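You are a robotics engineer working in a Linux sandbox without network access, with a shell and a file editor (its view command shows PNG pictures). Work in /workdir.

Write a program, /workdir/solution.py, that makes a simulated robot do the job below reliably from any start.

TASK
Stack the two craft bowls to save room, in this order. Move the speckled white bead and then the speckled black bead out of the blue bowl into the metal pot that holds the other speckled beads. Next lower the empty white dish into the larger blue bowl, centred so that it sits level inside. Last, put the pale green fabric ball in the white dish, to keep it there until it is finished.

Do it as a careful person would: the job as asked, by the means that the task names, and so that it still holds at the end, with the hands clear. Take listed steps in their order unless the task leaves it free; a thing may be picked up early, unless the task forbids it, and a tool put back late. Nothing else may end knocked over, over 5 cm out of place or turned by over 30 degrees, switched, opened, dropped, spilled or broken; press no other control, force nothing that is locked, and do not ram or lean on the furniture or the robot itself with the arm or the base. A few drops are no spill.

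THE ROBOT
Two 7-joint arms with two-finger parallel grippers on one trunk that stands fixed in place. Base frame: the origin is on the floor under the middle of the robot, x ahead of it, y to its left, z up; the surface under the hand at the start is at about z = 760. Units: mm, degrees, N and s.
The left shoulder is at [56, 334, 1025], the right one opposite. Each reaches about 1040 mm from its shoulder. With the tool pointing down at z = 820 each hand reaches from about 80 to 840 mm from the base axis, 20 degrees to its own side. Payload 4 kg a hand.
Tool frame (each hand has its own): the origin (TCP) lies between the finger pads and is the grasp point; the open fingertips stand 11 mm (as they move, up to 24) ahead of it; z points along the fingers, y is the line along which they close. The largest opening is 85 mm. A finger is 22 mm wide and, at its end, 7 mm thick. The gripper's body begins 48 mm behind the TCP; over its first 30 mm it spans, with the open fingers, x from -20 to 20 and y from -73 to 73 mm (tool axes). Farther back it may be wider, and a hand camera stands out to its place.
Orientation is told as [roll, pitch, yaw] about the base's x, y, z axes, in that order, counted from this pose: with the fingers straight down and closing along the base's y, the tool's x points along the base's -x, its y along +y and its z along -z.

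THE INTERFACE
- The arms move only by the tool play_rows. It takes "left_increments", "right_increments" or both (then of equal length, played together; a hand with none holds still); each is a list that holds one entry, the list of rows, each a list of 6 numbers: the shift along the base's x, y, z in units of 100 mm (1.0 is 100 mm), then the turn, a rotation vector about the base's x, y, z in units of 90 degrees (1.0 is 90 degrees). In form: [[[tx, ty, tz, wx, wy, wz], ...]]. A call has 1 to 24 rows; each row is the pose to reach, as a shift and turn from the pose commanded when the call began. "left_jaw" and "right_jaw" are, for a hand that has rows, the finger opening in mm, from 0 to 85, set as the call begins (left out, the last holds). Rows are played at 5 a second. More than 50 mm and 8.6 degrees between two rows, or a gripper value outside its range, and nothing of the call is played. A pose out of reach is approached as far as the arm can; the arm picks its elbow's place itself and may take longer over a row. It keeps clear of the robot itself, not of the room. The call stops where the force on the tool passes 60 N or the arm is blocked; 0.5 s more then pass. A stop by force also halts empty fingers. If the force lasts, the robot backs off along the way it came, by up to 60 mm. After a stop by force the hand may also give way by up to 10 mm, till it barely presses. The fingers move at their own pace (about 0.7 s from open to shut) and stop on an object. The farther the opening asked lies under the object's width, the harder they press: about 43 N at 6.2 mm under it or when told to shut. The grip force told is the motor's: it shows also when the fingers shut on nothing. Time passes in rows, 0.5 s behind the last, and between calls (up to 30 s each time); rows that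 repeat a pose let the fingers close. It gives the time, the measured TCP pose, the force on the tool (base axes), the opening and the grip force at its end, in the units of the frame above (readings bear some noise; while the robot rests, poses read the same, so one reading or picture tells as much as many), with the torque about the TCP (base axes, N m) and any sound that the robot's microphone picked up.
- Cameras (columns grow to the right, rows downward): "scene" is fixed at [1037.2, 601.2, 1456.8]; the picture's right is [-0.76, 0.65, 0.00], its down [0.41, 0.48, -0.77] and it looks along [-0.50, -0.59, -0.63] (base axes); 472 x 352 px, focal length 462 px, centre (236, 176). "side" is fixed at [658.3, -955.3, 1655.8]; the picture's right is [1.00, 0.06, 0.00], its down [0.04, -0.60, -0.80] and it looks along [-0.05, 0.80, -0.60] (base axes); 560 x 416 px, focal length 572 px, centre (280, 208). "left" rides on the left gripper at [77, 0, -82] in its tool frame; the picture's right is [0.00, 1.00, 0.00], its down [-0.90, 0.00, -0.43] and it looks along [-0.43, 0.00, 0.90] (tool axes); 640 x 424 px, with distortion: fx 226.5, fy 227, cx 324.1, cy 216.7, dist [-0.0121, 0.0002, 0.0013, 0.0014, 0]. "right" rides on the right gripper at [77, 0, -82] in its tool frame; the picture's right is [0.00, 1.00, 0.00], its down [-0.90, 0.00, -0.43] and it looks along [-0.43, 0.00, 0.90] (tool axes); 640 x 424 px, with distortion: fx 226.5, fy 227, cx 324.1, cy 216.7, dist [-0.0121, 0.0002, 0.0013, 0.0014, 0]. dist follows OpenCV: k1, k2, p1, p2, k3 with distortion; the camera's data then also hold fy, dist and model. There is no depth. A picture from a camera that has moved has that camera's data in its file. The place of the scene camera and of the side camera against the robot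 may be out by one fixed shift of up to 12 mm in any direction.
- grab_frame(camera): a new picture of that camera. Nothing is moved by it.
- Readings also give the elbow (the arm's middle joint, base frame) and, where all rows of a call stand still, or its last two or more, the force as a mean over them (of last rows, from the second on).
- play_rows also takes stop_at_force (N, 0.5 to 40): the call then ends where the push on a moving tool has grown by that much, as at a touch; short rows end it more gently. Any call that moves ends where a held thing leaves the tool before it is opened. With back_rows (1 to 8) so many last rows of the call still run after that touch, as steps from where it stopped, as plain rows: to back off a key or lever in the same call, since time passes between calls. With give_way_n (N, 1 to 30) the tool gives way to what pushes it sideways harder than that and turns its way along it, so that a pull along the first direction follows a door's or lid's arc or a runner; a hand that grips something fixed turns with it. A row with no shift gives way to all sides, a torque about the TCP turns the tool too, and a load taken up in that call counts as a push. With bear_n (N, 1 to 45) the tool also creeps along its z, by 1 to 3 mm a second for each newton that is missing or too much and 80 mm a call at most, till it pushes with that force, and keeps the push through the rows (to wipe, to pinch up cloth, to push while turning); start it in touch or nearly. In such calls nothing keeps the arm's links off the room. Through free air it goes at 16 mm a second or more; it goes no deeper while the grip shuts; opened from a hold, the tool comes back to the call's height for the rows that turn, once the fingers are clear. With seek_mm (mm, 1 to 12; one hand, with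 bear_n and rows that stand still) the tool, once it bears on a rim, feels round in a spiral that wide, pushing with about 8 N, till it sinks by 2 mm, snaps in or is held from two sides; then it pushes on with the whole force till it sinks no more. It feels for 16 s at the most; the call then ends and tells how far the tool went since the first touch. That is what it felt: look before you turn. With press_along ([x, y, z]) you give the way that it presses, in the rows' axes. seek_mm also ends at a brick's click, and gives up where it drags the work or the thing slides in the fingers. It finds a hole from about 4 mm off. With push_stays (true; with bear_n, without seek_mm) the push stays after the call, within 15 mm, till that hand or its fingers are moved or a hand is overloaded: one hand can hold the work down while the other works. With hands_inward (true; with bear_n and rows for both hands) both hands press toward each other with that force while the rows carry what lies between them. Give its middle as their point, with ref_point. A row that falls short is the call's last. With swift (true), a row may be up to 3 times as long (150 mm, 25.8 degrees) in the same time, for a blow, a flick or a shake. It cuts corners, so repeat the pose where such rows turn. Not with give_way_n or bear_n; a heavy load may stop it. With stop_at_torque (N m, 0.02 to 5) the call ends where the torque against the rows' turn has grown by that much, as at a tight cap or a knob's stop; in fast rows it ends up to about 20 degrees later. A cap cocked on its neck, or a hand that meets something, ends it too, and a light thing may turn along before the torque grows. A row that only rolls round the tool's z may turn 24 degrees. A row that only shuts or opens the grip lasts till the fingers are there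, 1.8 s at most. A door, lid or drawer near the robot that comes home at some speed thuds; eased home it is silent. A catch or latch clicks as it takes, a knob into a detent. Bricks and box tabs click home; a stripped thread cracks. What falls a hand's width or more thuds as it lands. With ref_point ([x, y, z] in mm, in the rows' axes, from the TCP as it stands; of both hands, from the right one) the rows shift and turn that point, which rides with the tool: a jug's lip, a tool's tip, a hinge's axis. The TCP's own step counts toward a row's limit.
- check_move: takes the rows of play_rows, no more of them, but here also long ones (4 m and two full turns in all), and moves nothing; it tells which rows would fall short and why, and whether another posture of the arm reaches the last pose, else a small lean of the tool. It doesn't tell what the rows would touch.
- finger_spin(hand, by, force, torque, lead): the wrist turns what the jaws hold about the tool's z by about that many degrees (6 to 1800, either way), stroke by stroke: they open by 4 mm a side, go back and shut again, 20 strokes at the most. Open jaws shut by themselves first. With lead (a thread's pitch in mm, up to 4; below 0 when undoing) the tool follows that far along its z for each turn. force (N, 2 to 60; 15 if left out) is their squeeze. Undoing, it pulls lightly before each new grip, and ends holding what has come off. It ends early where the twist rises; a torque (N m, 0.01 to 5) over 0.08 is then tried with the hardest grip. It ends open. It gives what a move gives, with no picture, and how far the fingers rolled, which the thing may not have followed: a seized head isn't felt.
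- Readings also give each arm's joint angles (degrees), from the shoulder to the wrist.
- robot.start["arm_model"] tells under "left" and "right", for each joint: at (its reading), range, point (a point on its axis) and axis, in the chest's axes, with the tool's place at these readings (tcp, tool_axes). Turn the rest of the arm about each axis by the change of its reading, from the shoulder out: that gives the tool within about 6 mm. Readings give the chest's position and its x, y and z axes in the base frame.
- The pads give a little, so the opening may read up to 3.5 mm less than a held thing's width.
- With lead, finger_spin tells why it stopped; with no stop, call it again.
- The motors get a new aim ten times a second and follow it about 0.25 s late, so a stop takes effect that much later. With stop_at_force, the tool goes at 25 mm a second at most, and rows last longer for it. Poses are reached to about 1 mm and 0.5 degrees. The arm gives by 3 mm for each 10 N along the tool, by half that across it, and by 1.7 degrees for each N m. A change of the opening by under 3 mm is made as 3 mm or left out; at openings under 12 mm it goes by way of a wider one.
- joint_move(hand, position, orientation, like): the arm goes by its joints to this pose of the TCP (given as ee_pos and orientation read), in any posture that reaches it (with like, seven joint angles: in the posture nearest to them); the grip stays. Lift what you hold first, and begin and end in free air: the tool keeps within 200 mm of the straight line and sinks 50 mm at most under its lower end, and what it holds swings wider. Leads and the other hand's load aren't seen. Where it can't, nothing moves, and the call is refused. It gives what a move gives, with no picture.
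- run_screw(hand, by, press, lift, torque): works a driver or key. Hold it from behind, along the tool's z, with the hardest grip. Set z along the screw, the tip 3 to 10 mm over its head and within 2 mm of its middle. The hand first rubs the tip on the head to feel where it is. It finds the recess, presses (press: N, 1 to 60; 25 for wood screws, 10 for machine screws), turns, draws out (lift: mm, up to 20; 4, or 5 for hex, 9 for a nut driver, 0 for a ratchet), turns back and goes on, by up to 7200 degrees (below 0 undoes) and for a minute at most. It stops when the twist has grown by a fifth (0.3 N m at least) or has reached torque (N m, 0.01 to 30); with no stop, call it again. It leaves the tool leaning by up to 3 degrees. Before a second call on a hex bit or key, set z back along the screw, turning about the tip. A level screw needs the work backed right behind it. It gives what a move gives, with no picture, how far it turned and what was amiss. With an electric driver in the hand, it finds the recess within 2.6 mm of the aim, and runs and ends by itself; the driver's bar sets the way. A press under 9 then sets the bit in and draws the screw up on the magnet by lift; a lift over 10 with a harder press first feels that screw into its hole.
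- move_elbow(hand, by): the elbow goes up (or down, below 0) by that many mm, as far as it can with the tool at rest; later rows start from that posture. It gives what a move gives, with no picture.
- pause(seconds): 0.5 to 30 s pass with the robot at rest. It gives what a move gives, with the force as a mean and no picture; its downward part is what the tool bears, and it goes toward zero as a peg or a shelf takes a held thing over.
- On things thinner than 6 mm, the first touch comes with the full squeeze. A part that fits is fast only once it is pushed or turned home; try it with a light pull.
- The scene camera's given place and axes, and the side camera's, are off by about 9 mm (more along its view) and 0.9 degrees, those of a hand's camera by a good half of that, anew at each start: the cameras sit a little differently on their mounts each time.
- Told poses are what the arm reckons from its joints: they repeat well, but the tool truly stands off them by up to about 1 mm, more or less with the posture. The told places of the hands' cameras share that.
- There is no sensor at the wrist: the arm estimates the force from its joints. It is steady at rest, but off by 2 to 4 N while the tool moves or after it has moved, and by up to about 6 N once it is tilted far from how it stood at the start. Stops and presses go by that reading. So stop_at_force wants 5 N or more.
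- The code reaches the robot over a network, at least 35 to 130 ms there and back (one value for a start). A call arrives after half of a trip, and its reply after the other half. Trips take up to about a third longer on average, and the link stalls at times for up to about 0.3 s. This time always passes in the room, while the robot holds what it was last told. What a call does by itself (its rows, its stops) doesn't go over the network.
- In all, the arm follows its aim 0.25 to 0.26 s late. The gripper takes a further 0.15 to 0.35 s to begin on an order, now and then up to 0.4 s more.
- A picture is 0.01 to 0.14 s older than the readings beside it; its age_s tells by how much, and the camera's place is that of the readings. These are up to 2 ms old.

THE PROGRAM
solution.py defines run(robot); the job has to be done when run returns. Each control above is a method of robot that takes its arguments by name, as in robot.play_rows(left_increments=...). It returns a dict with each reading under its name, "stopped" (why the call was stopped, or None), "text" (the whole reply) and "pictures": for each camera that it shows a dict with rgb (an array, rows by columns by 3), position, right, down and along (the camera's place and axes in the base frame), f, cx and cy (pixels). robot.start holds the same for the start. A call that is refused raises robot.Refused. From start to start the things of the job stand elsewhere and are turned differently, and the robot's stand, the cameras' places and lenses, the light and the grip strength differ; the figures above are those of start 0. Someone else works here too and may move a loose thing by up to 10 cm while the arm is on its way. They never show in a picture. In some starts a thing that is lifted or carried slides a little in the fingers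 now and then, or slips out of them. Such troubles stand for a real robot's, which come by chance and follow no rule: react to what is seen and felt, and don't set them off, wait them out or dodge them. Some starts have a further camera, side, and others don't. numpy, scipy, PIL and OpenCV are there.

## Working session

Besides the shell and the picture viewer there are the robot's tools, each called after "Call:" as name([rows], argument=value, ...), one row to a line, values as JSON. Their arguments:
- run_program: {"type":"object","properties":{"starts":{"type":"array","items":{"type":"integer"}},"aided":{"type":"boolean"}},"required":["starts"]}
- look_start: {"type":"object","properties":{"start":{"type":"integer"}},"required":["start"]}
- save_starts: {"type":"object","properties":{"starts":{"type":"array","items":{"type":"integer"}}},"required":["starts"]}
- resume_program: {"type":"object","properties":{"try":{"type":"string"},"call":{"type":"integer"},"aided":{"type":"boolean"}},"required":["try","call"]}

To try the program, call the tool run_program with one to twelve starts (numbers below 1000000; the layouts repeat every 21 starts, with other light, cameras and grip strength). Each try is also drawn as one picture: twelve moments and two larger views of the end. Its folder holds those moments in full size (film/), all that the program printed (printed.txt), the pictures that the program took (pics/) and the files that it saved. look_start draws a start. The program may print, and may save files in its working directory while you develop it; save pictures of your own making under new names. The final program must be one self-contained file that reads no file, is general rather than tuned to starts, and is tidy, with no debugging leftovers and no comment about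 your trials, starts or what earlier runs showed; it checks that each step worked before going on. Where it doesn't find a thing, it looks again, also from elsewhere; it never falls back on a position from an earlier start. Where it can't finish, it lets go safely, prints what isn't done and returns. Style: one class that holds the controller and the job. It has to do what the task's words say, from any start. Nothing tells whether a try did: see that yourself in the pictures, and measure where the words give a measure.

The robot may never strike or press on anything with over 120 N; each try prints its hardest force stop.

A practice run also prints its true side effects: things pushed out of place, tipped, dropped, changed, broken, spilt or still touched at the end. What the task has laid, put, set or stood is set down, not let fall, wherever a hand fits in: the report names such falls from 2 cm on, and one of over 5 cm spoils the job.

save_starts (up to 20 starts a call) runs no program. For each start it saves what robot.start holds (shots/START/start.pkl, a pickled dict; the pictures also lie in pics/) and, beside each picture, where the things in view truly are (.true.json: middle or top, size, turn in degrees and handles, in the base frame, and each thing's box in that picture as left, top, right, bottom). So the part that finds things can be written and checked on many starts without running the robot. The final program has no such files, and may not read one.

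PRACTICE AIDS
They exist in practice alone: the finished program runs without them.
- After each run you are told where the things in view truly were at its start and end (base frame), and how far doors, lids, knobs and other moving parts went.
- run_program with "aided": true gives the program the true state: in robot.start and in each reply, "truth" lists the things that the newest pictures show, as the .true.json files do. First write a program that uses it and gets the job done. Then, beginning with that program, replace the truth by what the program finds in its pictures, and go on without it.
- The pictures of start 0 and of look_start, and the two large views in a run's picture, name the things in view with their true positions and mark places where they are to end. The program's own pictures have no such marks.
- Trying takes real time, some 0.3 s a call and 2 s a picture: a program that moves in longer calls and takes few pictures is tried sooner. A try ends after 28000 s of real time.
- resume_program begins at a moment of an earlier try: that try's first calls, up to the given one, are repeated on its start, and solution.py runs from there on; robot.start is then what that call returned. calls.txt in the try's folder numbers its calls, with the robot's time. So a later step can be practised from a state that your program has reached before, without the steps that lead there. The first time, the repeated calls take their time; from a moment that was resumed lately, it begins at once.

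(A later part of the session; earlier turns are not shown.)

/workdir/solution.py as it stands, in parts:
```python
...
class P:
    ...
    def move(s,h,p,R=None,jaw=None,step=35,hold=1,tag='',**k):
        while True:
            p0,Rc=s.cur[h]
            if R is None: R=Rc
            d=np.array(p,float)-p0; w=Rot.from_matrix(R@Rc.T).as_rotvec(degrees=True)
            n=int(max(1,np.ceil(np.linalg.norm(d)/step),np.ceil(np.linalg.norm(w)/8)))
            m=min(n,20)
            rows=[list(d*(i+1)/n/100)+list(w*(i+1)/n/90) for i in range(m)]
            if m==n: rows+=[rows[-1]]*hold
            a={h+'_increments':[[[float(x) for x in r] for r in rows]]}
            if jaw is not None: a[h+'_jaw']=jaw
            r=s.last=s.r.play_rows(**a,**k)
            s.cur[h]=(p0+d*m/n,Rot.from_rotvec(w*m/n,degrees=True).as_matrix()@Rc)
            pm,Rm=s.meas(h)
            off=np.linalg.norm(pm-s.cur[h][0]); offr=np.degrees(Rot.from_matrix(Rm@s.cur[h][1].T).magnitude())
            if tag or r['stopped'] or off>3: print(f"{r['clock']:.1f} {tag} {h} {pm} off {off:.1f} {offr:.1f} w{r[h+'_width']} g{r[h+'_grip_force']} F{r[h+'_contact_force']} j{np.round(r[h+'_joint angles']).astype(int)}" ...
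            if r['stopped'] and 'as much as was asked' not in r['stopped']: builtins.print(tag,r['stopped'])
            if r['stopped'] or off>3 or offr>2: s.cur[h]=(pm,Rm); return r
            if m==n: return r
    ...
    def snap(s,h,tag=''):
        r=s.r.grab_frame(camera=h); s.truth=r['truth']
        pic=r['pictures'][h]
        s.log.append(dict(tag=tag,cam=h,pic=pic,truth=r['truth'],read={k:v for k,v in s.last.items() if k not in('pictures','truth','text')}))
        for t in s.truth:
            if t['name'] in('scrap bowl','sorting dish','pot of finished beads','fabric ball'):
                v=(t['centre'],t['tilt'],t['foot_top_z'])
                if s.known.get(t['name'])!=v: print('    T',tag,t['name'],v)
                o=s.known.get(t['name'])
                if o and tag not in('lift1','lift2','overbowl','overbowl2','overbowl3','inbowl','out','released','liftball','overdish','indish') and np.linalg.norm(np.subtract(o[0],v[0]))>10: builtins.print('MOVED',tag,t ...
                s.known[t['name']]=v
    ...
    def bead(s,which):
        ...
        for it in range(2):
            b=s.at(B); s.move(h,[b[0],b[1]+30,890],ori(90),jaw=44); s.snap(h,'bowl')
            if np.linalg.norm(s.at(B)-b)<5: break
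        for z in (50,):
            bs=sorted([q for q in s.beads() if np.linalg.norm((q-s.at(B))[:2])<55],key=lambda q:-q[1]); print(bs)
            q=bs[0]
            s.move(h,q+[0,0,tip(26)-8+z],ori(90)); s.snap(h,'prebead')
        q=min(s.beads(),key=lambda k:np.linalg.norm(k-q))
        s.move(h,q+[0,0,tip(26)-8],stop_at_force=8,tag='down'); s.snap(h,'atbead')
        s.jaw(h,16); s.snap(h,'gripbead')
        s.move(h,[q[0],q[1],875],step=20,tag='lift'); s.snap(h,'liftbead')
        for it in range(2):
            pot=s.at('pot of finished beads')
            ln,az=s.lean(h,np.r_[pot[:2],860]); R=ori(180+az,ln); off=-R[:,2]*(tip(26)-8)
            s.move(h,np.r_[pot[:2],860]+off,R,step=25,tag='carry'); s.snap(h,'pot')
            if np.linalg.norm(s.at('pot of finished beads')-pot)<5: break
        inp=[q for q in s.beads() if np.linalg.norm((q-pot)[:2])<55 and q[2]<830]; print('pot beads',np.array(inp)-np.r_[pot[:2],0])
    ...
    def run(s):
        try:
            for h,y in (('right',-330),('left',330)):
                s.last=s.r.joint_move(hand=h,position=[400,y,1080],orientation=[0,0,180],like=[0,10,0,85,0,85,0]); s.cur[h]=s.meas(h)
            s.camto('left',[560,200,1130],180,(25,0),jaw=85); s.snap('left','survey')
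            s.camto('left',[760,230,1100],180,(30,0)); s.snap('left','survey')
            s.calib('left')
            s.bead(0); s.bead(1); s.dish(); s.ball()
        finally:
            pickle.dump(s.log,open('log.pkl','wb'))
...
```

View /workdir/dev/m1.png

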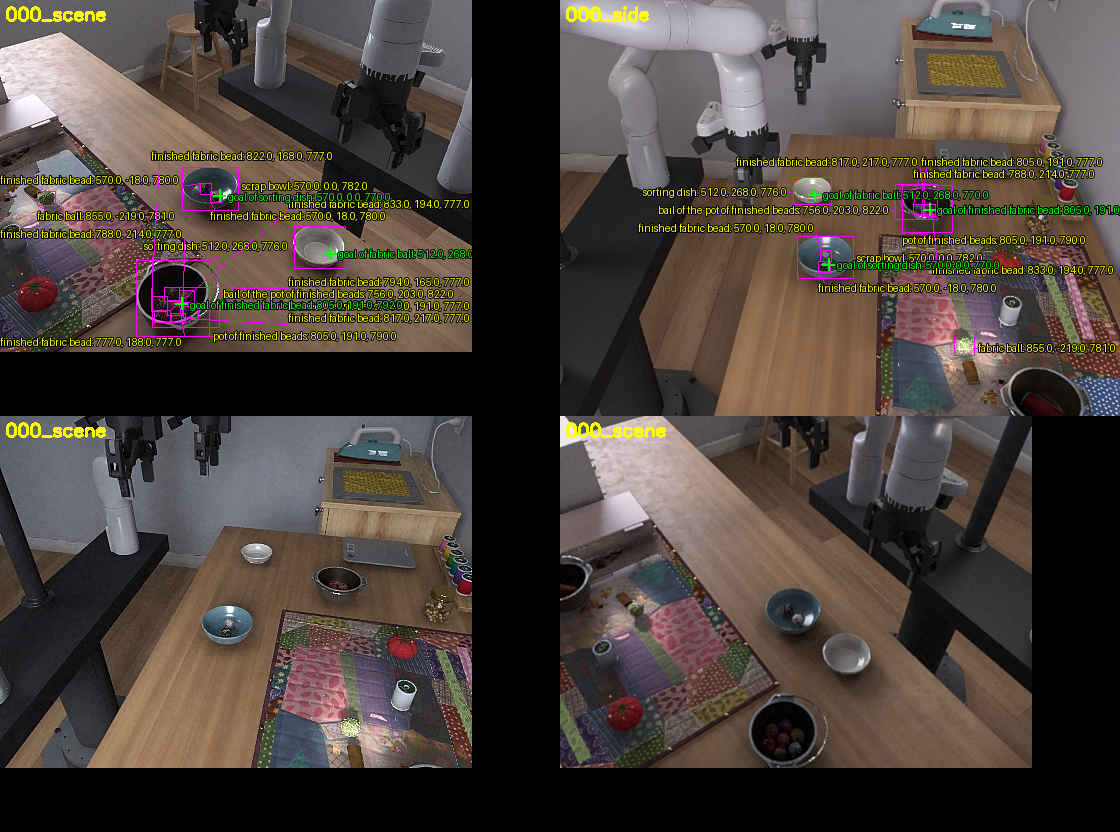

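```bash
cd /workdir; cat > dev/main.py <<'E'
"""Stack the craft bowls: beads into the pot, dish into the bowl, ball into the dish.

Everything is found with the hand cameras. Each step looks where its thing is, moves it
if it is not yet in its place, and looks again; so a slip or a thing that someone has
moved only costs another round. Lengths are in mm, angles in degrees, base frame.
"""
from types import SimpleNamespace

import cv2
import numpy as np
from scipy.ndimage import gaussian_filter1d
from scipy.optimize import least_squares
from scipy.spatial.transform import Rotation


class BowlStacker:
    """The controller of both arms, their cameras, and the job."""

    TABLE = 760.0
    MAT = 766.0
    CLEAR = 845.0       # fingertips and loads travel above this height
    ROUNDS = 7          # looks and moves that one step may take
    SIDE = {"left": 1, "right": -1}
    STRETCH = (370.0, 705.0)    # easy distances between shoulder and wrist

    # Colours are bounds on log shades, with lightness counted from the picture's median.
    # Vessels: lightness, blueness and greenness of the inner wall.
    VESSELS = {
        "bowl": SimpleNamespace(radius=61.5, height=43.0, low=(-1.2, 0.08, 0.0), high=(3, 1, 0.2)),
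        "dish": SimpleNamespace(radius=49.8, height=30.5, low=(-0.1, -0.25, -0.08), high=(3, 0.25, 0.08)),
        "pot": SimpleNamespace(radius=56.7, height=60.0, low=(-5, -1, -0.5), high=(-0.4, 0.15, 0.2)),
    }
    # Spheres: lightness of the darker parts, blueness, greenness, and speckle (spread of blueness).
    SPHERES = {
        "white bead": SimpleNamespace(radius=12.5, height=25.0, squeeze=16,
                                      low=(-0.2, -0.22, -0.06, 0.05), high=(3, 0.18, 0.05, 0.2)),
        "black bead": SimpleNamespace(radius=12.5, height=25.0, squeeze=16,
                                      low=(-3, -0.3, -0.12, 0.13), high=(0.0, 0.35, 0.02, 1)),
        "ball": SimpleNamespace(radius=17.3, height=30.0, squeeze=22,
                                low=(-0.5, -0.42, 0.11, 0.0), high=(3, -0.03, 0.26, 0.1)),
    }

    def __init__(self, robot):
        self.robot = robot
        self.reading = robot.start
        self.aim = {hand: self.measured(hand) for hand in self.SIDE}
        self.mount = {hand: np.zeros(6) for hand in self.SIDE}
        self.calibrated = set()
        self.known = {}         # where each thing was last seen or let go
        self.delivered = set()  # spheres that were last let go inside their vessel
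        self.load = None

    # ---------------------------------------------------------------- geometry

    @staticmethod
    def turn(vector):
        return Rotation.from_rotvec(vector, degrees=True).as_matrix()

    @staticmethod
    def heading(angle):
        return np.array([np.cos(np.radians(angle)), np.sin(np.radians(angle)), 0.0])

    @staticmethod
    def apart(a, b):
        """Horizontal distance."""
        return np.linalg.norm(np.subtract(a, b)[..., :2], axis=-1)

    def spokes(self, count):
        return np.array([self.heading(360 * i / count) for i in range(count)])

    @staticmethod
    def grid(centre, reach, step, heights):
        steps = np.arange(-reach, reach + step / 2, step)
        return np.stack(np.meshgrid(centre[0] + steps, centre[1] + steps, heights), -1).reshape(-1, 3)

    def peaks(self, points, scores, spacing, count):
        """Indices of the best scores, no two of them nearer than the spacing."""
        best, left = [], np.ones(len(points), bool)
        while len(best) < count and left.any():
            best.append(np.where(left, scores, -np.inf).argmax())
            left &= self.apart(points, points[best[-1]]) > spacing
        return best

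    # ----------------------------------------------------------------- the arms

    def measured(self, hand):
        told = Rotation.from_euler("xyz", self.reading[f"{hand}_orientation"], degrees=True)
        return np.array(self.reading[f"{hand}_ee_pos"]), told.as_matrix() @ np.diag([-1.0, 1, -1])

    def width(self, hand):
        return self.reading[f"{hand}_width"]

    def attitude(self, facing, lean=(0, 0)):
        """Fingers down with the camera on the side `facing`, then leant by a horizontal vector."""
        return self.turn([lean[1], -lean[0], 0]) @ self.turn([0, 0, facing]) @ np.diag([1.0, -1, -1])

    def shoulder(self, hand):
        return np.array([56.0, 334.0 * self.SIDE[hand], 1025.0])

    def stretch(self, hand, position, rotation):
        return np.linalg.norm(position - 325 * rotation[:, 2] - self.shoulder(hand))

    def pose(self, hand, point, offset, facing=None, lean=(0, 0, 0)):
        """The pose that has a point at this offset in the tool, leant outward as far as the reach needs."""
        away = point - self.shoulder(hand)
        azimuth = np.degrees(np.arctan2(away[1], away[0]))
        for more in range(0, 56, 2):
            rotation = self.attitude(azimuth if facing is None else facing, self.heading(azimuth) * more + lean)
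            position = point - rotation @ offset
            if self.stretch(hand, position, rotation) < self.STRETCH[1]:
                break
        return position, rotation

    def move(self, hand, position, rotation=None, jaw=None, step=35, rest=1, touch=None, strict=True):
        """Go straight to a pose, or with `touch` until that force is met; give the way that is left."""
        start, before = self.aim[hand]
        rotation = before if rotation is None else rotation
        shift = position - start
        twist = Rotation.from_matrix(rotation @ before.T).as_rotvec(degrees=True)
        count = int(np.clip(np.ceil(max(np.linalg.norm(shift) / step, np.linalg.norm(twist) / 8)), 1, 21))
        parts = [(i + 1) / count for i in range(count)] + [1.0] * rest
        order = {f"{hand}_increments": [[(np.r_[shift / 100, twist / 90] * part).tolist() for part in parts]]}
        if jaw is not None:
            order[f"{hand}_jaw"] = jaw
        if touch:
            order["stop_at_force"] = touch
        self.reading = self.robot.play_rows(**order)

        reached = self.measured(hand)
        left = np.linalg.norm(reached[0] - position)
        askew = np.degrees(Rotation.from_matrix(reached[1] @ rotation.T).magnitude())
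        stopped = self.reading["stopped"] or ""
        self.aim[hand] = reached if stopped or left > 3 or askew > 2 else (np.array(position), rotation)
        if self.load and self.load.hand == hand and (
                "left the tool" in stopped or self.width(hand) < self.load.least):
            self.known[self.load.kind] = reached[0] + reached[1] @ self.load.offset
            kind, self.load = self.load.kind, None
            raise RuntimeError(f"the {kind} slipped out of the fingers")
        if strict and "as much as was asked" not in stopped and (left > 6 or askew > 4):
            raise RuntimeError(f"the {hand} arm fell short ({stopped or 'no stop'})")
        return left

    def shift(self, hand, by, **options):
        return self.move(hand, self.aim[hand][0] + by, **options)

    def set_jaw(self, hand, opening):
        self.shift(hand, 0, jaw=opening, rest=3)

    def rise(self, hand):
        """Draw the fingers back along themselves until they are above everything."""
        position, rotation = self.aim[hand]
        missing = self.CLEAR + 25 - position[2]
        if missing > 1:
            self.shift(hand, rotation[:, 2] * missing / rotation[2, 2], step=15, strict=False)

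    def home(self, hand):
        return np.array([400.0, 330.0 * self.SIDE[hand], 1080.0])

    def park(self, hand):
        self.rise(hand)
        self.move(hand, self.home(hand), self.attitude(0), strict=False)

    def unfold(self, hand):
        """Bring an arm to its home with the elbow up and the wrist in the middle of its range."""
        self.reading = self.robot.joint_move(
            hand=hand, position=self.home(hand).tolist(), orientation=[0, 0, 180], like=[0, 10, 0, 85, 0, 85, 0])
        self.aim[hand] = self.measured(hand)

    # --------------------------------------------------------------- the gripper

    @staticmethod
    def tip(opening):
        """How far the fingertips stand ahead of the TCP."""
        return np.sqrt(57.15 ** 2 - (opening / 2 - 5) ** 2) - 32.1

    def finger(self, opening):
        """Sections of a finger from the palm to its tip: z, half its breadth, its inner and outer y."""
        half, tip = opening / 2, self.tip(opening)
        return np.array([[-70, 22, 0, 73], [-48, 20, 0, 66], [tip - 45, 17, half, half + 27],
                         [tip - 36, 12, half, half + 10], [tip, 11, half, half + 7]])

    def obstacles(self, but=None):
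        """Points on the things whose places are known."""
        points = [np.zeros((1, 3))]
        for kind, centre in self.known.items():
            if kind == but:
                continue
            if kind in self.SPHERES:
                points.append(centre + self.spokes(12) * self.SPHERES[kind].radius)
                continue
            vessel = self.VESSELS[kind]
            for depth in (0, 0.25, 0.5, 0.7):
                radius = vessel.radius * (1 - 0.6 * depth ** 2)
                points.append(centre + self.spokes(48) * radius - [0, 0, depth * vessel.height])
            if kind == "pot":
                points.append(centre + self.spokes(48) * 78)    # the bail may lie on any side
        return np.concatenate(points)

    def room(self, position, rotation, opening, points):
        """The gap between the gripper at a pose and the nearest of the points; below 0 they overlap."""
        x, y, z = ((points - position) @ rotation).T
        sections = self.finger(opening)
        breadth, inner, outer = (np.interp(z, sections[:, 0], sections[:, i]) for i in (1, 2, 3))
        return np.max([abs(x) - breadth, inner - abs(y), abs(y) - outer, z - sections[-1, 0]], 0).min()

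    def grip(self, hand, kind, offset, squeeze, least, most):
        """Shut the fingers on a thing and check that they have it."""
        opening = self.width(hand)
        self.set_jaw(hand, squeeze)
        if not least < self.width(hand) < most:
            self.set_jaw(hand, opening)
            raise RuntimeError(f"the fingers missed the {kind}")
        self.load = SimpleNamespace(hand=hand, kind=kind, offset=np.array(offset), least=least,
                                    origin=self.aim[hand], tilt=np.zeros(3))

    def let_go(self, gap):
        hand, load = self.load.hand, self.load
        self.known[load.kind] = self.aim[hand][0] + self.aim[hand][1] @ load.offset
        self.load = None
        self.set_jaw(hand, self.width(hand) + gap)
        self.shift(hand, -30 * self.aim[hand][1][:, 2], step=6, strict=False)
        self.rise(hand)

    def reach_down(self, hand, position, rotation):
        """Feel the way to a grasp; a touch well short of it means that something is in the way."""
        self.move(hand, position - 55 * rotation[:, 2] / -rotation[2, 2], rotation, rest=0)
        left = self.move(hand, position, touch=8)
        if left > 8:
            raise RuntimeError("something is in the way of the fingers")
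        if self.reading["stopped"]:
            self.shift(hand, [0, 0, 2])

    # --------------------------------------------------------------- the cameras

    def look(self, hand):
        """Take a picture and work out its shades, its edge directions and what the hand hides."""
        picture = self.robot.grab_frame(camera=hand)["pictures"][hand]
        rgb = picture["rgb"].astype(np.float32)
        view = SimpleNamespace(hand=hand, picture=picture, rgb=rgb, free=np.ones(rgb.shape[:2], np.float32))
        position, rotation = self.measured(hand)
        sections = self.finger(self.width(hand))
        for side in (-1, 1):
            for part in zip(sections, sections[1:]):
                corners = [[x, side * y, z] for z, half, *ys in part for x in (-half, half) for y in ys]
                self.hide(view, position + corners @ rotation.T)
        view.log = np.log(cv2.GaussianBlur(rgb, (0, 0), 0.8) + 12)
        view.shade = view.log @ np.float32([[1 / 3, 1 / 3, 1 / 3], [-1, 0, 1], [-0.5, 1, -0.5]]).T
        view.shade[..., 0] -= np.median(view.shade[view.free > 0, 0])
        slope = cv2.Sobel(view.shade, cv2.CV_32F, 1, 0) + 1j * cv2.Sobel(view.shade, cv2.CV_32F, 0, 1)
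        slope *= np.float32([1, 2, 4]) / 8      # hue counts more than lightness, which shadows change
        grain = (slope ** 2).sum(-1) / ((abs(slope) ** 2).sum(-1) + 0.06 ** 2)
        view.grain = np.dstack([grain.real, grain.imag]).astype(np.float32)
        return view

    def hide(self, view, points):
        hull = cv2.convexHull(self.project(view, points).round().astype(np.int32))
        cv2.fillConvexPoly(view.free, hull, 0)
        cv2.polylines(view.free, [hull], True, 0, 7)

    def look_at(self, hand, point, offset, facing=None, lean=(0, 0, 0)):
        jaw = None if self.load else 85
        self.move(hand, *self.pose(hand, point, offset, facing, lean), jaw=jaw, rest=2, strict=False)
        return self.look(hand)

    def look_twice(self, hand, point, distance):
        return [self.look_at(hand, point, (50, side, distance)) for side in (-28, 28)]

    def camera(self, view, mount=None):
        """The camera's place and axes: those told, corrected by the shift and turn of its mount."""
        mount = self.mount[view.hand] if mount is None else mount
        told = np.column_stack([view.picture[axis] for axis in ("right", "down", "along")])
        return view.picture["position"] + told @ mount[:3], told @ self.turn(mount[3:])

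    def project(self, view, points):
        origin, axes = self.camera(view)
        picture = view.picture
        local = ((points - origin) @ axes).astype(np.float32)
        x, y = (np.clip(local[..., i] / np.maximum(local[..., 2], 1e-6), -3, 3) for i in (0, 1))
        k1, k2, p1, p2 = map(float, picture["dist"][:4])
        rr = x * x + y * y
        gain = 1 + k1 * rr + k2 * rr * rr
        return np.stack([picture["f"] * (x * gain + 2 * p1 * x * y + p2 * (rr + 2 * x * x)) + picture["cx"],
                         picture["fy"] * (y * gain + p1 * (rr + 2 * y * y) + 2 * p2 * x * y) + picture["cy"]], -1)

    @staticmethod
    def sample(image, pixels):
        flat = pixels.reshape(-1, 2).astype(np.float32)
        block = np.pad(flat, ((0, 512 - len(flat) % 512), (0, 0))).reshape(-1, 512, 2)
        values = cv2.remap(image, block, None, cv2.INTER_LINEAR).reshape(-1, *image.shape[2:])
        return values[:len(flat)].reshape(*pixels.shape[:-1], *image.shape[2:])

    def visible(self, view, pixels):
        return self.sample(view.free, pixels) > 0.99

    # ------------------------------------------------------------ seeing vessels

    @staticmethod
    def mark(kind, colour):
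        """A measure of colour that falls where one leaves the vessel over its rim."""
        if kind == "bowl":
            return colour[..., 2] - colour[..., 0]
        return colour.min(-1) if kind == "dish" else -colour[..., 2]

    def rim_guesses(self, view, kind, centres):
        """The centres round which the vessel's mark falls off in a circle of about its size."""
        radius = self.VESSELS[kind].radius
        inner, outer = (self.project(view, centres[:, None] + self.spokes(24) * r) for r in (radius - 6, radius + 7))
        seen = self.visible(view, inner) & self.visible(view, outer)
        mark = self.mark(kind, view.log)
        falls = np.tanh((self.sample(mark, inner) - self.sample(mark, outer)) / 0.4)
        scores = (falls * seen).sum(1) / np.maximum(seen.sum(1), 16)
        return [centres[i] for i in self.peaks(centres, scores, 30, 5) if scores[i] > 0.2]

    def rim_rays(self, view, kind, centre, tilt, span):
        """Rays, in the camera's axes, to the sharpest edge on each spoke of a rim."""
        spokes = self.spokes(120) @ self.turn(tilt).T
        radii = self.VESSELS[kind].radius + np.arange(-span, span + 0.1, 0.2)
        pixels = self.project(view, centre + spokes[:, None] * radii[:, None])
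        profiles = self.mark(kind, self.sample(view.rgb, pixels))
        edge = gaussian_filter1d(profiles, 3, axis=1, order=1, mode="nearest").argmin(1)
        origin, axes = self.camera(view)
        return ((centre + spokes * radii[edge, None] - origin) @ axes)[self.visible(view, pixels).all(1)]

    def rim_misses(self, view, rays, kind, centre, tilt, mount):
        origin, axes = self.camera(view, mount)
        normal, ways = self.turn(tilt)[:, 2], rays @ axes.T
        hits = origin + ways * ((centre - origin) @ normal / (ways @ normal))[:, None]
        return np.linalg.norm(hits - centre, axis=1) - self.VESSELS[kind].radius

    def fit_rim(self, views, kind, centre, tilt=(0, 0, 0), tilts=False, mounts=False, rises=30.0):
        """Fit a rim's centre to its edges in the views; if asked, also its tilt or the camera's mount."""
        hand = views[0].hand
        state = np.r_[centre, tilt, self.mount[hand]].astype(float)
        prior = np.r_[centre, tilt, np.zeros(6)]
        spread = np.r_[30, 30, rises, [10] * 3, [6] * 3, [0.6] * 3]
        loose = np.r_[[True] * 3, tilts, tilts, False, [mounts] * 6]

        def misses(values):
            state[loose] = values
            return [self.rim_misses(view, some, kind, state[:3], state[3:6], state[6:])
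                    for view, some in zip(views, rays)]

        def cost(values):
            miss = np.concatenate(misses(values)) * 6 / span
            return np.r_[np.sign(miss) * np.sqrt(np.log1p(miss ** 2)), ((state - prior) / spread)[loose]]

        for span in (16 if mounts else 10, 5, 2.5):
            rays = [self.rim_rays(view, kind, state[:3], state[3:6], span) for view in views]
            if min(map(len, rays)) < 20:
                return None
            left = misses(least_squares(cost, state[loose], max_nfev=40).x)
            self.mount[hand] = state[6:].copy()
        return SimpleNamespace(centre=state[:3], tilt=state[3:6], seen=min(map(len, rays)) / 120,
                               match=min(np.mean(abs(miss) < 0.8) for miss in left))

    def spot_vessel(self, view, kind, around, reach):
        """The best rim of this kind in a view, or None."""
        vessel = self.VESSELS[kind]
        level = self.TABLE + vessel.height + (6 if kind == "dish" else 0)
        leeway = 25 if kind == "dish" or view.hand not in self.calibrated else 11
        rims = []
        for guess in self.rim_guesses(view, kind, self.grid(around, reach, 5, [level])):
            rim = self.fit_rim([view], kind, guess)
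            if rim and kind == "dish" and rim.match < 0.8:
                rim = self.fit_rim([view], kind, rim.centre, tilts=True)
            if rim and rim.match > 0.62 and rim.seen > 0.38 and abs(rim.centre[2] - level) < leeway:
                wall = self.project(view, rim.centre + self.spokes(48) * 0.9 * vessel.radius)
                shade = np.median(self.sample(view.shade, wall)[self.visible(view, wall)], 0)
                if np.all((vessel.low < shade) & (shade < vessel.high)):
                    rims.append(rim)
        return min(rims, key=lambda rim: self.apart(rim.centre, around), default=None)

    def holds_beads(self, view, pot):
        """Whether several round things of a bead's size lie in a pot."""
        centres = self.grid(pot, 40, 1.5, [self.TABLE + 17])
        scores = self.roundness(view, centres, self.SPHERES["white bead"].radius)
        return scores[self.peaks(centres, scores, 20, 3)].mean() > 0.35

    # ------------------------------------------------------------ seeing spheres

    def circles(self, view, centres, radii, count):
        """Pixels on circles round the centres that face the camera."""
        origin, axes = self.camera(view)
        across = np.cross(centres - origin, axes[:, 1])
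        plane = np.stack([across, np.cross(centres - origin, across)], 1)
        plane /= np.linalg.norm(plane, axis=2, keepdims=True)
        offsets = np.concatenate([self.spokes(count)[:, :2] * radius for radius in radii])
        return self.project(view, centres[:, None] + offsets @ plane)

    def roundness(self, view, centres, radius):
        """How well the picture's edges run along the outline of a sphere at each centre."""
        pixels = self.circles(view, centres, [radius], 28)
        along = (np.roll(pixels, 1, 1) - np.roll(pixels, -1, 1)) @ np.array([1, 1j])
        grain = self.sample(view.grain, pixels) @ np.array([1, 1j])
        seen = self.visible(view, pixels)
        agree = -(grain * np.exp(-2j * np.angle(along))).real
        return (agree * seen).sum(1) / np.maximum(seen.sum(1), 21)

    def relief(self, pair, centres, radius):
        """How much better two views agree on a sphere's top than on a flat print under it."""
        dome = np.concatenate([self.spokes(count) * r for count, r in ((5, 0.2), (11, 0.45), (17, 0.7))])
        dome[:, 2] = np.sqrt(1 - (dome ** 2).sum(1))
        top = centres[:, None] + dome * radius
        origin = self.camera(pair[0])[0]
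        floor = origin + (top - origin) * (centres[:, None, 2:] - radius - origin[2]) / (top[..., 2:] - origin[2])

        def pattern(view, points):
            colour = self.sample(view.log, self.project(view, points))
            colour -= colour.mean(1, keepdims=True)
            return colour / np.sqrt((colour ** 2).mean((1, 2), keepdims=True) + 0.03 ** 2)

        first = pattern(pair[0], top)
        raised, flat = (((first - pattern(pair[1], points)) ** 2).mean((1, 2)) + 0.1 for points in (top, floor))
        return np.clip(np.log(flat / raised), -1, 1) - np.maximum(raised - 0.35, 0)

    def off_colour(self, pair, kind, centres):
        """How far the colours at each centre lie outside those of the sphere."""
        sphere = self.SPHERES[kind]
        radii = sphere.radius * np.array([0.35, 0.75])
        shades = np.hstack([self.sample(view.shade, self.circles(view, centres, radii, 12)) for view in pair])
        ordered = np.sort(shades, 1)
        looks = np.column_stack([ordered[:, 10, 0], ordered[:, 24, 1:], shades[..., 1].std(1)])
        return (abs(looks - np.clip(looks, sphere.low, sphere.high)) / [1.0, 0.4, 0.15, 0.2]).sum(1)

    def sphere_scores(self, pair, kind, centres):
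        radius = self.SPHERES[kind].radius
        return (np.mean([self.roundness(view, centres, radius) for view in pair], 0)
                + 0.3 * self.relief(pair, centres, radius) - self.off_colour(pair, kind, centres))

    def resting_places(self, kind, around, reach):
        """Where the sphere's centre can be: on the table or the mat, in the dish, on the pot's heap."""
        sphere = self.SPHERES[kind]
        lift = sphere.height - sphere.radius
        places = [self.grid(around, reach, 3, [self.TABLE + lift, self.MAT + lift])]
        if "pot" in self.known:
            places[0] = places[0][self.apart(places[0], self.known["pot"]) > 62]
            places.append(self.grid(self.known["pot"], 39, 3, self.known["pot"][2] - np.array([30, 24])))
        if "dish" in self.known:
            places.append(self.grid(self.known["dish"], 30, 3, [self.known["dish"][2] - 25 + lift]))
        places = np.concatenate(places)
        return places[self.apart(places, around) < 1.5 * reach]

    def spot_sphere(self, pair, kind, around, reach):
        """The centre of the best sphere of this kind in two views, or None."""
        centres = self.resting_places(kind, around, reach)
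        for view in pair:
            centres = centres[self.visible(view, self.project(view, centres))]
        if kind == "black bead" and "white bead" in self.known:
            centres = centres[self.apart(centres, self.known["white bead"]) > 16]
        centres = centres[self.off_colour(pair, kind, centres) < 0.15]
        best, found = 0.65, None
        for i in self.peaks(centres, self.sphere_scores(pair, kind, centres), 12, 5):
            near = self.grid(centres[i], 3, 1, centres[i, 2] + np.arange(-3, 3.1, 1.5))
            scores = self.sphere_scores(pair, kind, near)
            if scores.max() > best:
                best, found = scores.max(), near[scores.argmax()]
        return found

    # ------------------------------------------------------------------- finding

    def lookouts(self, hand, kind, also=()):
        """Places to look at: where the thing last was, the likely ones, then the table within reach."""
        first = [self.known[name] for name in (kind, *also) if name in self.known]
        table = [np.array([x, y * self.SIDE[hand], self.TABLE + 20]) for x in (550, 730, 900) for y in (320, 40, -200)]
        table = [place for place in table if self.apart(place, self.shoulder(hand)) < 930]
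        start = first[0] if first else self.aim[hand][0]
        return first + sorted(table, key=lambda place: self.apart(place, start))

    def find_vessel(self, hand, kind):
        """Look for a vessel until it has been measured from right above; give its rim."""
        for distance in (150, 230):
            for place in self.lookouts(hand, kind):
                for _ in range(3):
                    view = self.look_at(hand, place, (55, 0, distance))
                    rim = self.spot_vessel(view, kind, place, 300)
                    if rim is None:
                        break
                    if self.apart(rim.centre, place) < 30:
                        if kind == "pot" and not self.holds_beads(view, rim.centre):
                            break
                        self.known[kind] = rim.centre
                        return rim
                    place = rim.centre
        raise LookupError(f"the {kind} is nowhere to be seen")

    def find_sphere(self, hand, kind, also=()):
        """Look for a bead or the ball until it has been measured from right above; give its centre or None."""
        for distance in (135, 185):
            for place in self.lookouts(hand, kind, also):
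                place = np.r_[place[:2], self.TABLE + 20]
                for _ in range(3):
                    centre = self.spot_sphere(self.look_twice(hand, place, distance), kind, place, 190)
                    if centre is None:
                        break
                    if self.apart(centre, place) < 50:
                        self.known[kind] = centre
                        return centre
                    place = centre
        return None

    def calibrate(self, hand):
        """Find how the camera sits on its mount, from views of the bowl's rim from several sides."""
        stations = [(0, 25, (-20, 0, 150)), (0, 32, (10, 0, 85)), (60, 0, (67, 30, 85)),
                    (-20, 0, (77, -50, 155)), (-85, 0, (67, 0, 85)), (0, 25, (-20, 0, 150))]
        while hand not in self.calibrated:
            bowl = self.find_vessel(hand, "bowl").centre
            bowl[2] = self.TABLE + self.VESSELS["bowl"].height
            views = [self.look_at(hand, bowl, offset, facing * self.SIDE[hand], (lean, 0, 0))
                     for facing, lean, offset in stations]
            rim = self.fit_rim(views, "bowl", bowl, mounts=True, rises=0.5)
            if rim is None or rim.match < 0.6:
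                self.mount[hand] = np.zeros(6)
                raise RuntimeError("the views of the bowl do not agree")
            self.known["bowl"] = rim.centre
            self.calibrated.add(hand)

    # ----------------------------------------------------------- beads and ball

    def pick_sphere(self, hand, kind, centre):
        """Grip a sphere from the side with most room, after a last close look, and lift it."""
        sphere = self.SPHERES[kind]
        opening = 2 * sphere.radius + 19
        offset = np.array([0, 0, self.tip(sphere.squeeze) + sphere.radius - 20])
        points = self.obstacles(but=kind)
        choices = []
        for facing in range(-90, 76, 15):
            for lean in [np.zeros(3), *self.spokes(8) * 20]:
                position, rotation = self.pose(hand, centre, offset, facing * self.SIDE[hand], lean)
                slant = np.degrees(np.arccos(-rotation[2, 2]))
                room = min(self.room(position, rotation, opening, points), 6)
                cramped = self.stretch(hand, position, rotation) < self.STRETCH[0]
                level = abs(rotation[2, 1])
                choices.append((room - 0.1 * slant - 8 * level - 0.01 * abs(facing) - 99 * cramped, rotation))
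        rotation = max(choices, key=lambda choice: choice[0])[1]

        pair = []
        for side in (35, 0):
            stand = offset + [18, side, 70 / -rotation[2, 2]]
            self.move(hand, centre - rotation @ stand, rotation, jaw=opening, rest=2, strict=False)
            pair.append(self.look(hand))
        centre = self.spot_sphere(pair, kind, centre, 12)
        if centre is None:
            raise RuntimeError(f"the {kind} is no longer where it was")
        centre[2] = max(centre[2], self.TABLE + sphere.height - sphere.radius)

        self.reach_down(hand, centre - rotation @ offset, rotation)
        self.grip(hand, kind, offset, sphere.squeeze, sphere.squeeze + 1.2, 2 * sphere.radius + 2)
        self.delivered.discard(kind)
        self.shift(hand, [0, 0, self.CLEAR + sphere.radius - centre[2]], step=15)

    def hover(self, hand, kind):
        """Carry the held sphere over a vessel until that is seen right under it; give the rim's centre."""
        for _ in range(5):
            above = np.r_[self.known[kind][:2], self.CLEAR + self.SPHERES[self.load.kind].radius]
            self.move(hand, *self.pose(hand, above, self.load.offset), step=25, rest=2)
            rim = self.spot_vessel(self.look(hand), kind, above, 30)
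            if rim is None:
                self.find_vessel(hand, kind)
                continue
            self.known[kind] = rim.centre
            if self.apart(rim.centre, above) < 10:
                return rim.centre
        raise RuntimeError(f"the {kind} is not seen under the hand")

    def set_sphere_down(self, hand, spot):
        position = spot - self.aim[hand][1] @ self.load.offset
        self.move(hand, np.r_[position[:2], position[2] + 45], step=15, rest=0)
        if self.move(hand, position, touch=6) > 16:
            raise RuntimeError(f"the {self.load.kind} meets something too high up")
        self.delivered.add(self.load.kind)
        self.let_go(16)

    def bead_spot(self, hand, pot):
        """A place on the heap in the pot with room for the fingers, away from a bead put there before."""
        rotation = self.aim[hand][1]
        rim = pot + self.spokes(72) * self.VESSELS["pot"].radius
        other = [self.known[kind] for kind in self.delivered]

        def merit(spot):
            room = self.room(spot - rotation @ self.load.offset, rotation, 38, rim)
            return min(room, 6) + min([28, *(self.apart(spot, bead) for bead in other)]) + 0.05 * room

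        return max(pot + self.spokes(16) * 16 - [0, 0, 19], key=merit)

    def move_bead(self, kind):
        """One round for a bead; True once it lies in the pot."""
        hand = "left"
        self.calibrate(hand)
        if kind not in self.delivered:
            self.find_vessel(hand, "dish")
            self.find_vessel(hand, "pot")
            self.find_vessel(hand, "bowl")
        centre = self.find_sphere(hand, kind, also=("bowl", "pot"))
        if centre is None:
            if kind in self.delivered:
                return True     # let go inside the pot, seen nowhere else: it lies deep in the heap
            raise LookupError(f"the {kind} is nowhere to be seen")
        if self.apart(centre, self.known["pot"]) < 55:
            self.delivered.add(kind)
            return True
        self.pick_sphere(hand, kind, centre)
        self.set_sphere_down(hand, self.bead_spot(hand, self.hover(hand, "pot")))
        return False

    def move_ball(self):
        """One round for the ball; True once it lies in the dish."""
        hand = "right"
        self.park("left")
        self.calibrate(hand)
        centre = self.find_sphere(hand, "ball")
        if centre is None:
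            raise LookupError("the ball is nowhere to be seen")
        if self.apart(centre, self.known["dish"]) < 35:
            return True
        self.pick_sphere(hand, "ball", centre)
        self.set_sphere_down(hand, self.hover(hand, "dish") - [0, 0, 9])
        return False

    # ------------------------------------------------------------------ the dish

    def pinch(self, centre, side, tilt=(0, 0, 0)):
        """The pose that pinches the dish's sloping wall on this side of its rim."""
        outward, lie = self.heading(side), self.turn(tilt)
        rotation = lie @ self.attitude(side - 90, -22 * outward)
        return centre + lie @ outward * 48.2 + rotation[:, 2] * (12 - self.tip(3)), rotation

    def pick_dish(self, hand, rim):
        """Pinch the dish on a side that has room both here and at the bowl, and lift it."""
        points = self.obstacles(but="dish")
        beside = self.obstacles(but="bowl")

        def merit(side):
            here, there = self.pinch(rim.centre, side, rim.tilt), self.pinch(self.known["bowl"], side)
            stretches = np.array([self.stretch(hand, position + [0, 0, 50], rotation) for position, rotation in (here, there)])
            strain = abs(stretches - np.clip(stretches, *self.STRETCH)).sum()
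            return min(self.room(*here, 20, points), self.room(*there, 10, beside), 20) - strain - 0.05 * abs(side - 110)

        side = max(range(0, 171, 10), key=merit)
        rotation = self.pinch(rim.centre, side, rim.tilt)[1]
        self.move(hand, rim.centre - rotation @ [45, -15, 105], rotation, jaw=20, rest=2, strict=False)
        again = self.spot_vessel(self.look(hand), "dish", rim.centre, 10)
        if again is None or self.apart(again.centre, rim.centre) > 5:
            raise RuntimeError("the dish is no longer where it was")

        position = self.pinch(rim.centre, side, rim.tilt)[0]
        self.reach_down(hand, position, rotation)
        self.grip(hand, "dish", (rim.centre - position) @ rotation, 0, 1.5, 12)
        self.load.normal = self.turn(rim.tilt)[:, 2] @ rotation
        self.shift(hand, [0, 0, 12], step=10, rest=0)
        self.shift(hand, [0, 0, self.CLEAR + 14 - rim.centre[2]], step=15, rest=2)

    def tilt_of(self, normal):
        """The turn that takes the vertical into a normal."""
        return np.cross([0, 0, 1], normal) * np.degrees(1 / np.sinc(np.arccos(min(normal[2], 1)) / np.pi))

    def look_past_dish(self, hand):
        """Measure how the dish hangs in the fingers; give the view, with the dish hidden."""
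        view = self.look(hand)
        position, rotation = self.aim[hand]
        rim = self.fit_rim([view], "dish", position + rotation @ self.load.offset,
                           self.tilt_of(rotation @ self.load.normal), tilts=True)
        if rim is None or rim.match < 0.55:
            raise RuntimeError("the dish does not hang as it was gripped")
        lie = self.turn(rim.tilt)
        self.load.offset, self.load.normal = (rim.centre - position) @ rotation, lie[:, 2] @ rotation
        body = np.concatenate([self.spokes(24) * 51, self.spokes(24) * 40 - [0, 0, 28]])
        self.hide(view, rim.centre + body @ lie.T)
        return view

    def carry_dish(self, hand, centre, **options):
        """Bring the held dish's rim, level, to this centre."""
        rotation = self.aim[hand][1]
        rotation = self.turn(-self.tilt_of(rotation @ self.load.normal)) @ rotation
        return self.move(hand, centre - rotation @ self.load.offset, rotation, **options)

    def lower_dish(self, hand):
        """Carry the dish over the bowl, looking on the way, and set it down inside."""
        self.look_past_dish(hand)
        aside = -self.aim[hand][1][:, 0] * [1, 1, 0]
        for _ in range(4):
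            above = np.r_[self.known["bowl"][:2], self.CLEAR + 26]
            self.carry_dish(hand, above + 85 * aside, step=20, rest=2)
            rim = self.spot_vessel(self.look_past_dish(hand), "bowl", above, 150)
            if rim is None:
                raise RuntimeError("the bowl is no longer where it was")
            bowl = self.known["bowl"] = rim.centre
            self.carry_dish(hand, np.r_[bowl[:2], above[2]], step=20, rest=2)
            rim = self.fit_rim([self.look_past_dish(hand)], "bowl", bowl, rises=0.3)
            if rim and rim.match > 0.6 and self.apart(rim.centre, bowl) < 4:
                break
        else:
            raise RuntimeError("the bowl is not seen under the dish")
        inward = self.aim[hand][1] @ self.load.offset * [1, 1, 0]
        seat = bowl + 3 * inward / np.linalg.norm(inward) + [0, 0, 2]
        self.carry_dish(hand, seat + [0, 0, 38], step=15)
        if self.carry_dish(hand, seat, touch=6) > 14:
            raise RuntimeError("the dish meets something too high up")
        self.let_go(3.5)

    def dish_seated(self, hand):
        """Whether the dish sits centred, level and deep in the bowl."""
        pair = self.look_twice(hand, self.known["dish"], 100)
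        dish = self.fit_rim(pair, "dish", self.known["dish"], tilts=True)
        bowl = self.fit_rim(pair, "bowl", self.known["bowl"])
        if not (dish and bowl and min(dish.match, bowl.match) > 0.55):
            return False
        return (self.apart(dish.centre, bowl.centre) < 5 and np.linalg.norm(dish.tilt) < 4
                and dish.centre[2] < bowl.centre[2])

    def move_dish(self):
        """One round for the dish; True once it sits level in the bowl."""
        hand = "left"
        self.find_vessel(hand, "bowl")
        rim = self.find_vessel(hand, "dish")
        if self.apart(rim.centre, self.known["bowl"]) < 40 and self.dish_seated(hand):
            return True
        self.pick_dish(hand, rim)
        self.lower_dish(hand)
        return False

    # ------------------------------------------------------------------- the job

    def recover(self):
        """Set down what is held where it was taken from, and draw the hands up."""
        if self.load:
            hand, (position, rotation) = self.load.hand, self.load.origin
            try:
                self.shift(hand, [0, 0, max(position[2] + 80 - self.aim[hand][0][2], 0)], strict=False)
                self.move(hand, position + [0, 0, 80], rotation, step=20, strict=False)
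                self.move(hand, position, touch=6, strict=False)
                self.let_go(14)
            except RuntimeError as trouble:
                print(f"While setting down: {trouble}.")
        for hand in self.SIDE:
            self.rise(hand)

    def achieve(self, step):
        """Repeat the rounds of a step until one of them finds it done."""
        for _ in range(self.ROUNDS):
            try:
                if step():
                    return True
            except (RuntimeError, self.robot.Refused) as trouble:
                print(f"Trying again: {trouble}.")
                self.recover()
            except LookupError as trouble:
                print(f"Giving up: {trouble}.")
                self.recover()
                break
        return False

    def make_ready(self):
        self.unfold("right")
        self.unfold("left")
        return True

    def run(self):
        steps = [("bringing the arms into place", self.make_ready),
                 ("the white bead into the pot", lambda: self.move_bead("white bead")),
                 ("the black bead into the pot", lambda: self.move_bead("black bead")),
                 ("the dish into the bowl", self.move_dish),
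                 ("the ball into the dish", self.move_ball)]
        while steps and self.achieve(steps[0][1]):
            steps.pop(0)
        for hand in self.SIDE:
            self.park(hand)
        print("Not done: " + "; ".join(name for name, _ in steps) + "." if steps else "The job is done.")


def run(robot):
    BowlStacker(robot).run()
E
cat > dev/harness.py <<'E'


# ---- development harness
import pickle, traceback, time, builtins
np.set_printoptions(precision=1, suppress=True, linewidth=200)
_f = open('dbg.txt', 'w')
def dbg(*a): builtins.print(*a, file=_f, flush=True)
def print(*a): builtins.print(*a); dbg('PRINT', *a)
NAMES = {'bowl': 'scrap bowl', 'dish': 'sorting dish', 'pot': 'pot of finished beads', 'ball': 'fabric ball'}
class Dev(BowlStacker):
    def __init__(s, robot):
        super().__init__(robot); s.log = []; s.truth = robot.start.get('truth') or []; s.tk = {}
        grab = robot.grab_frame
        class R:
            Refused = robot.Refused; start = robot.start
            def __getattr__(_, n): return getattr(robot, n)
            def grab_frame(_, **k):
                r = grab(**k); s.truth = r.get('truth') or []; h = k['camera']
                pic = dict(r['pictures'][h]); pic['png'] = cv2.imencode('.png', pic.pop('rgb'))[1]
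                s.log.append(dict(cam=h, pic=pic, truth=s.truth, read={k: v for k, v in s.reading.items() if k not in ('pictures', 'truth', 'text', 'arm_model')},
                                  mount=s.mount[h].copy(), known={k: v.copy() for k, v in s.known.items()}, load=pickle.loads(pickle.dumps(s.load)),
                                  tag='/'.join(f.name for f in traceback.extract_stack()[:-1] if f.name in vars(BowlStacker) and f.name not in ('run', 'achieve', 'look', 'look_at', 'look_twice'))))
                dbg(f"#{len(s.log)-1} {s.reading['clock']:.1f} {s.log[-1]['tag']}")
                for t in s.truth:
                    if t['name'] in NAMES.values():
                        v = (t['centre'], t['tilt'])
                        if s.tk.get(t['name']) != v: dbg('      T', t['name'], v)
                        s.tk[t['name']] = v
                return r
        s.robot = R()
    def err(s, kind, c):
        ts = [t for t in s.truth if t['name'] == NAMES.get(kind, 'finished fabric bead')]
        if not ts or c is None: return ''
        ps = [np.r_[t['centre'][:2], t['centre'][2] + (t['size'][2] / 2 if kind in s.VESSELS else 0)] for t in ts]
        return 'err', min((c - p for p in ps), key=np.linalg.norm)
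    def move(s, hand, *a, **k):
        try: return super().move(hand, *a, **k)
        finally:
            r = s.reading; snd = [l for l in r['text'].split('\n') if 'sound' in l]
            if r['stopped'] or k.get('touch') or k.get('rest') == 3 or snd or s.load:
                dbg(f"   {r['clock']:.1f} mv {hand} {np.array(r[hand+'_ee_pos'])} to {np.array(a[0])} w{r[hand+'_width']} g{r[hand+'_grip_force']} F{r[hand+'_contact_force']} j{np.round(r[hand+'_joint angles']).astype(int)}", (r['stopped'] or '')[:90], *snd)
    def spot_vessel(s, view, kind, *a):
        r = super().spot_vessel(view, kind, *a)
        dbg('   vessel', kind, *((r.centre, r.tilt, f'm{r.match:.2f} s{r.seen:.2f}', *s.err(kind, r.centre)) if r else ('NONE',))); return r
    def fit_rim(s, views, kind, *a, **k):
        r = super().fit_rim(views, kind, *a, **k)
        if traceback.extract_stack()[-2].name != 'spot_vessel':
            dbg('   fit', kind, *((r.centre, r.tilt, f'm{r.match:.2f} s{r.seen:.2f}', *s.err(kind, r.centre)) if r else ('NONE',)), s.mount[views[0].hand] if k.get('mounts') else '')
        return r
    def holds_beads(s, view, pot):
        c = s.grid(pot, 40, 1.5, [777]); sc = s.roundness(view, c, 12.5); dbg('   beads', np.round(sc[s.peaks(c, sc, 20, 4)] * 100))
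        return super().holds_beads(view, pot)
    def spot_sphere(s, pair, kind, *a):
        c = super().spot_sphere(pair, kind, *a)
        dbg('   sphere', kind, *((c, f'sc{s.sphere_scores(pair, kind, c[None])[0]:.2f} oc{s.off_colour(pair, kind, c[None])[0]:.2f}', *s.err(kind, c)) if c is not None else ('NONE',))); return c
    def reach_down(s, hand, p, R):
        dbg('   reach facing', round(np.degrees(np.arctan2(R[1, 0], R[0, 0]))), 'z', R[:, 2] * 100); return super().reach_down(hand, p, R)
def run(robot, cls=None):
    s = (cls or Dev)(robot)
    try: s.run()
    finally: pickle.dump(s.log, open('log.pkl', 'wb'))
E
cat dev/main.py dev/harness.py > solution.py; python -c "import ast;ast.parse(open('solution.py').read())"; df -h /workdir | tail -1; du -sh runs
```

```text
/dev/vda        252G  3.0G   79G   4% /
1.3G	runs
```

Call:
run_program(starts=[3,11], aided=true)

```text
start 3: the program ran to its end; ended at 346 s after 216 calls; force stops 0; side effects: sorting dish was dropped, not set down; picture: runs/009_start3/film.png
truly, at the start (base frame, mm): finished fabric bead middle [570.0, 18.0, 780.0], turned -90.0 degrees; pot of finished beads middle [840.0, 260.0, 790.0], turned -170.0 degrees; finished fabric bead middle [570.0, -18.0, 780.0], turned -90.0 degrees; sorting dish middle [500.0, 156.0, 776.0], turned -141.0 degrees; scrap bowl middle [570.0, 0.0, 782.0], turned -90.0 degrees; fabric ball middle [855.0, -220.0, 781.0], turned -90.0 degrees
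truly, at the end (base frame, mm): finished fabric bead middle [857.0, 260.0, 795.0], turned 14.0 degrees; pot of finished beads middle [840.0, 260.0, 790.0], turned -170.0 degrees; finished fabric bead middle [824.0, 260.0, 795.0], turned 18.0 degrees; sorting dish middle [516.0, 76.0, 789.0], turned -123.0 degrees; scrap bowl middle [571.0, -4.0, 782.0], turned -90.0 degrees; fabric ball middle [855.0, -220.0, 781.0], turned -90.0 degrees
truly, parts that move: bail of the pot of finished beads turns from 0 (shut) to 165 (open) degrees: -0 at the start, -0 to -0 on the way, -0 at the end; craft scale tare button slides from 0 (shut) to 2 (open) mm: -0 at the start, -0 to -0 on the way, -0 at the end
Trying again: the dish does not hang as it was gripped.
Trying again: the dish does not hang as it was gripped.
Trying again: the dish does not hang as it was gripped.
Trying again: the dish does not hang as it was gripped.
Trying again: the fingers missed the dish.
Trying again: the dish does not hang as it was gripped.
Trying again: the dish slipped out of the fingers.
Not done: the dish into the bowl; the ball into the dish.

start 11: the program ran to its end; ended at 422 s after 280 calls; force stops 0; side effects: none; picture: runs/009_start11/film.png
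truly, at the start (base frame, mm): finished fabric bead middle [570.0, 18.0, 780.0], turned -90.0 degrees; pot of finished beads middle [821.0, 190.0, 790.0], turned 2.0 degrees; finished fabric bead middle [570.0, -18.0, 780.0], turned -90.0 degrees; sorting dish middle [482.0, 172.0, 776.0], turned -119.0 degrees; scrap bowl middle [570.0, 0.0, 782.0], turned -90.0 degrees; fabric ball middle [855.0, -220.0, 781.0], turned -90.0 degrees; finished fabric bead middle [798.0, 207.0, 777.0], turned -98.0 degrees; finished fabric bead middle [795.0, 179.0, 777.0], turned -98.0 degrees; finished fabric bead middle [825.0, 218.0, 777.0], turned -98.0 degrees; finished fabric bead middle [821.0, 190.0, 777.0], turned -98.0 degrees; finished fabric bead middle [817.0, 162.0, 777.0], turned -98.0 degrees
truly, at the end (base frame, mm): finished fabric bead middle [838.0, 187.0, 794.0], turned -96.0 degrees; pot of finished beads middle [821.0, 190.0, 790.0], turned 2.0 degrees; finished fabric bead middle [805.0, 192.0, 795.0], turned -173.0 degrees; sorting dish middle [480.0, 173.0, 776.0], turned -121.0 degrees; scrap bowl middle [570.0, 0.0, 782.0], turned -90.0 degrees; fabric ball middle [855.0, -220.0, 781.0], turned -90.0 degrees
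truly, parts that move: bail of the pot of finished beads turns from 0 (shut) to 165 (open) degrees: -0 at the start, -0 to -0 on the way, -0 at the end; craft scale tare button slides from 0 (shut) to 2 (open) mm: -0 at the start, -0 to -0 on the way, -0 at the end
Trying again: something is in the way of the fingers.
Trying again: something is in the way of the fingers.
Trying again: something is in the way of the fingers.
Trying again: the dish does not hang as it was gripped.
Trying again: the dish does not hang as it was gripped.
Trying again: the dish does not hang as it was gripped.
Trying again: the dish does not hang as it was gripped.
Trying again: the dish does not hang as it was gripped.
Trying again: the dish does not hang as it was gripped.
Trying again: the dish does not hang as it was gripped.
Not done: the dish into the bowl; the ball into the dish.
```

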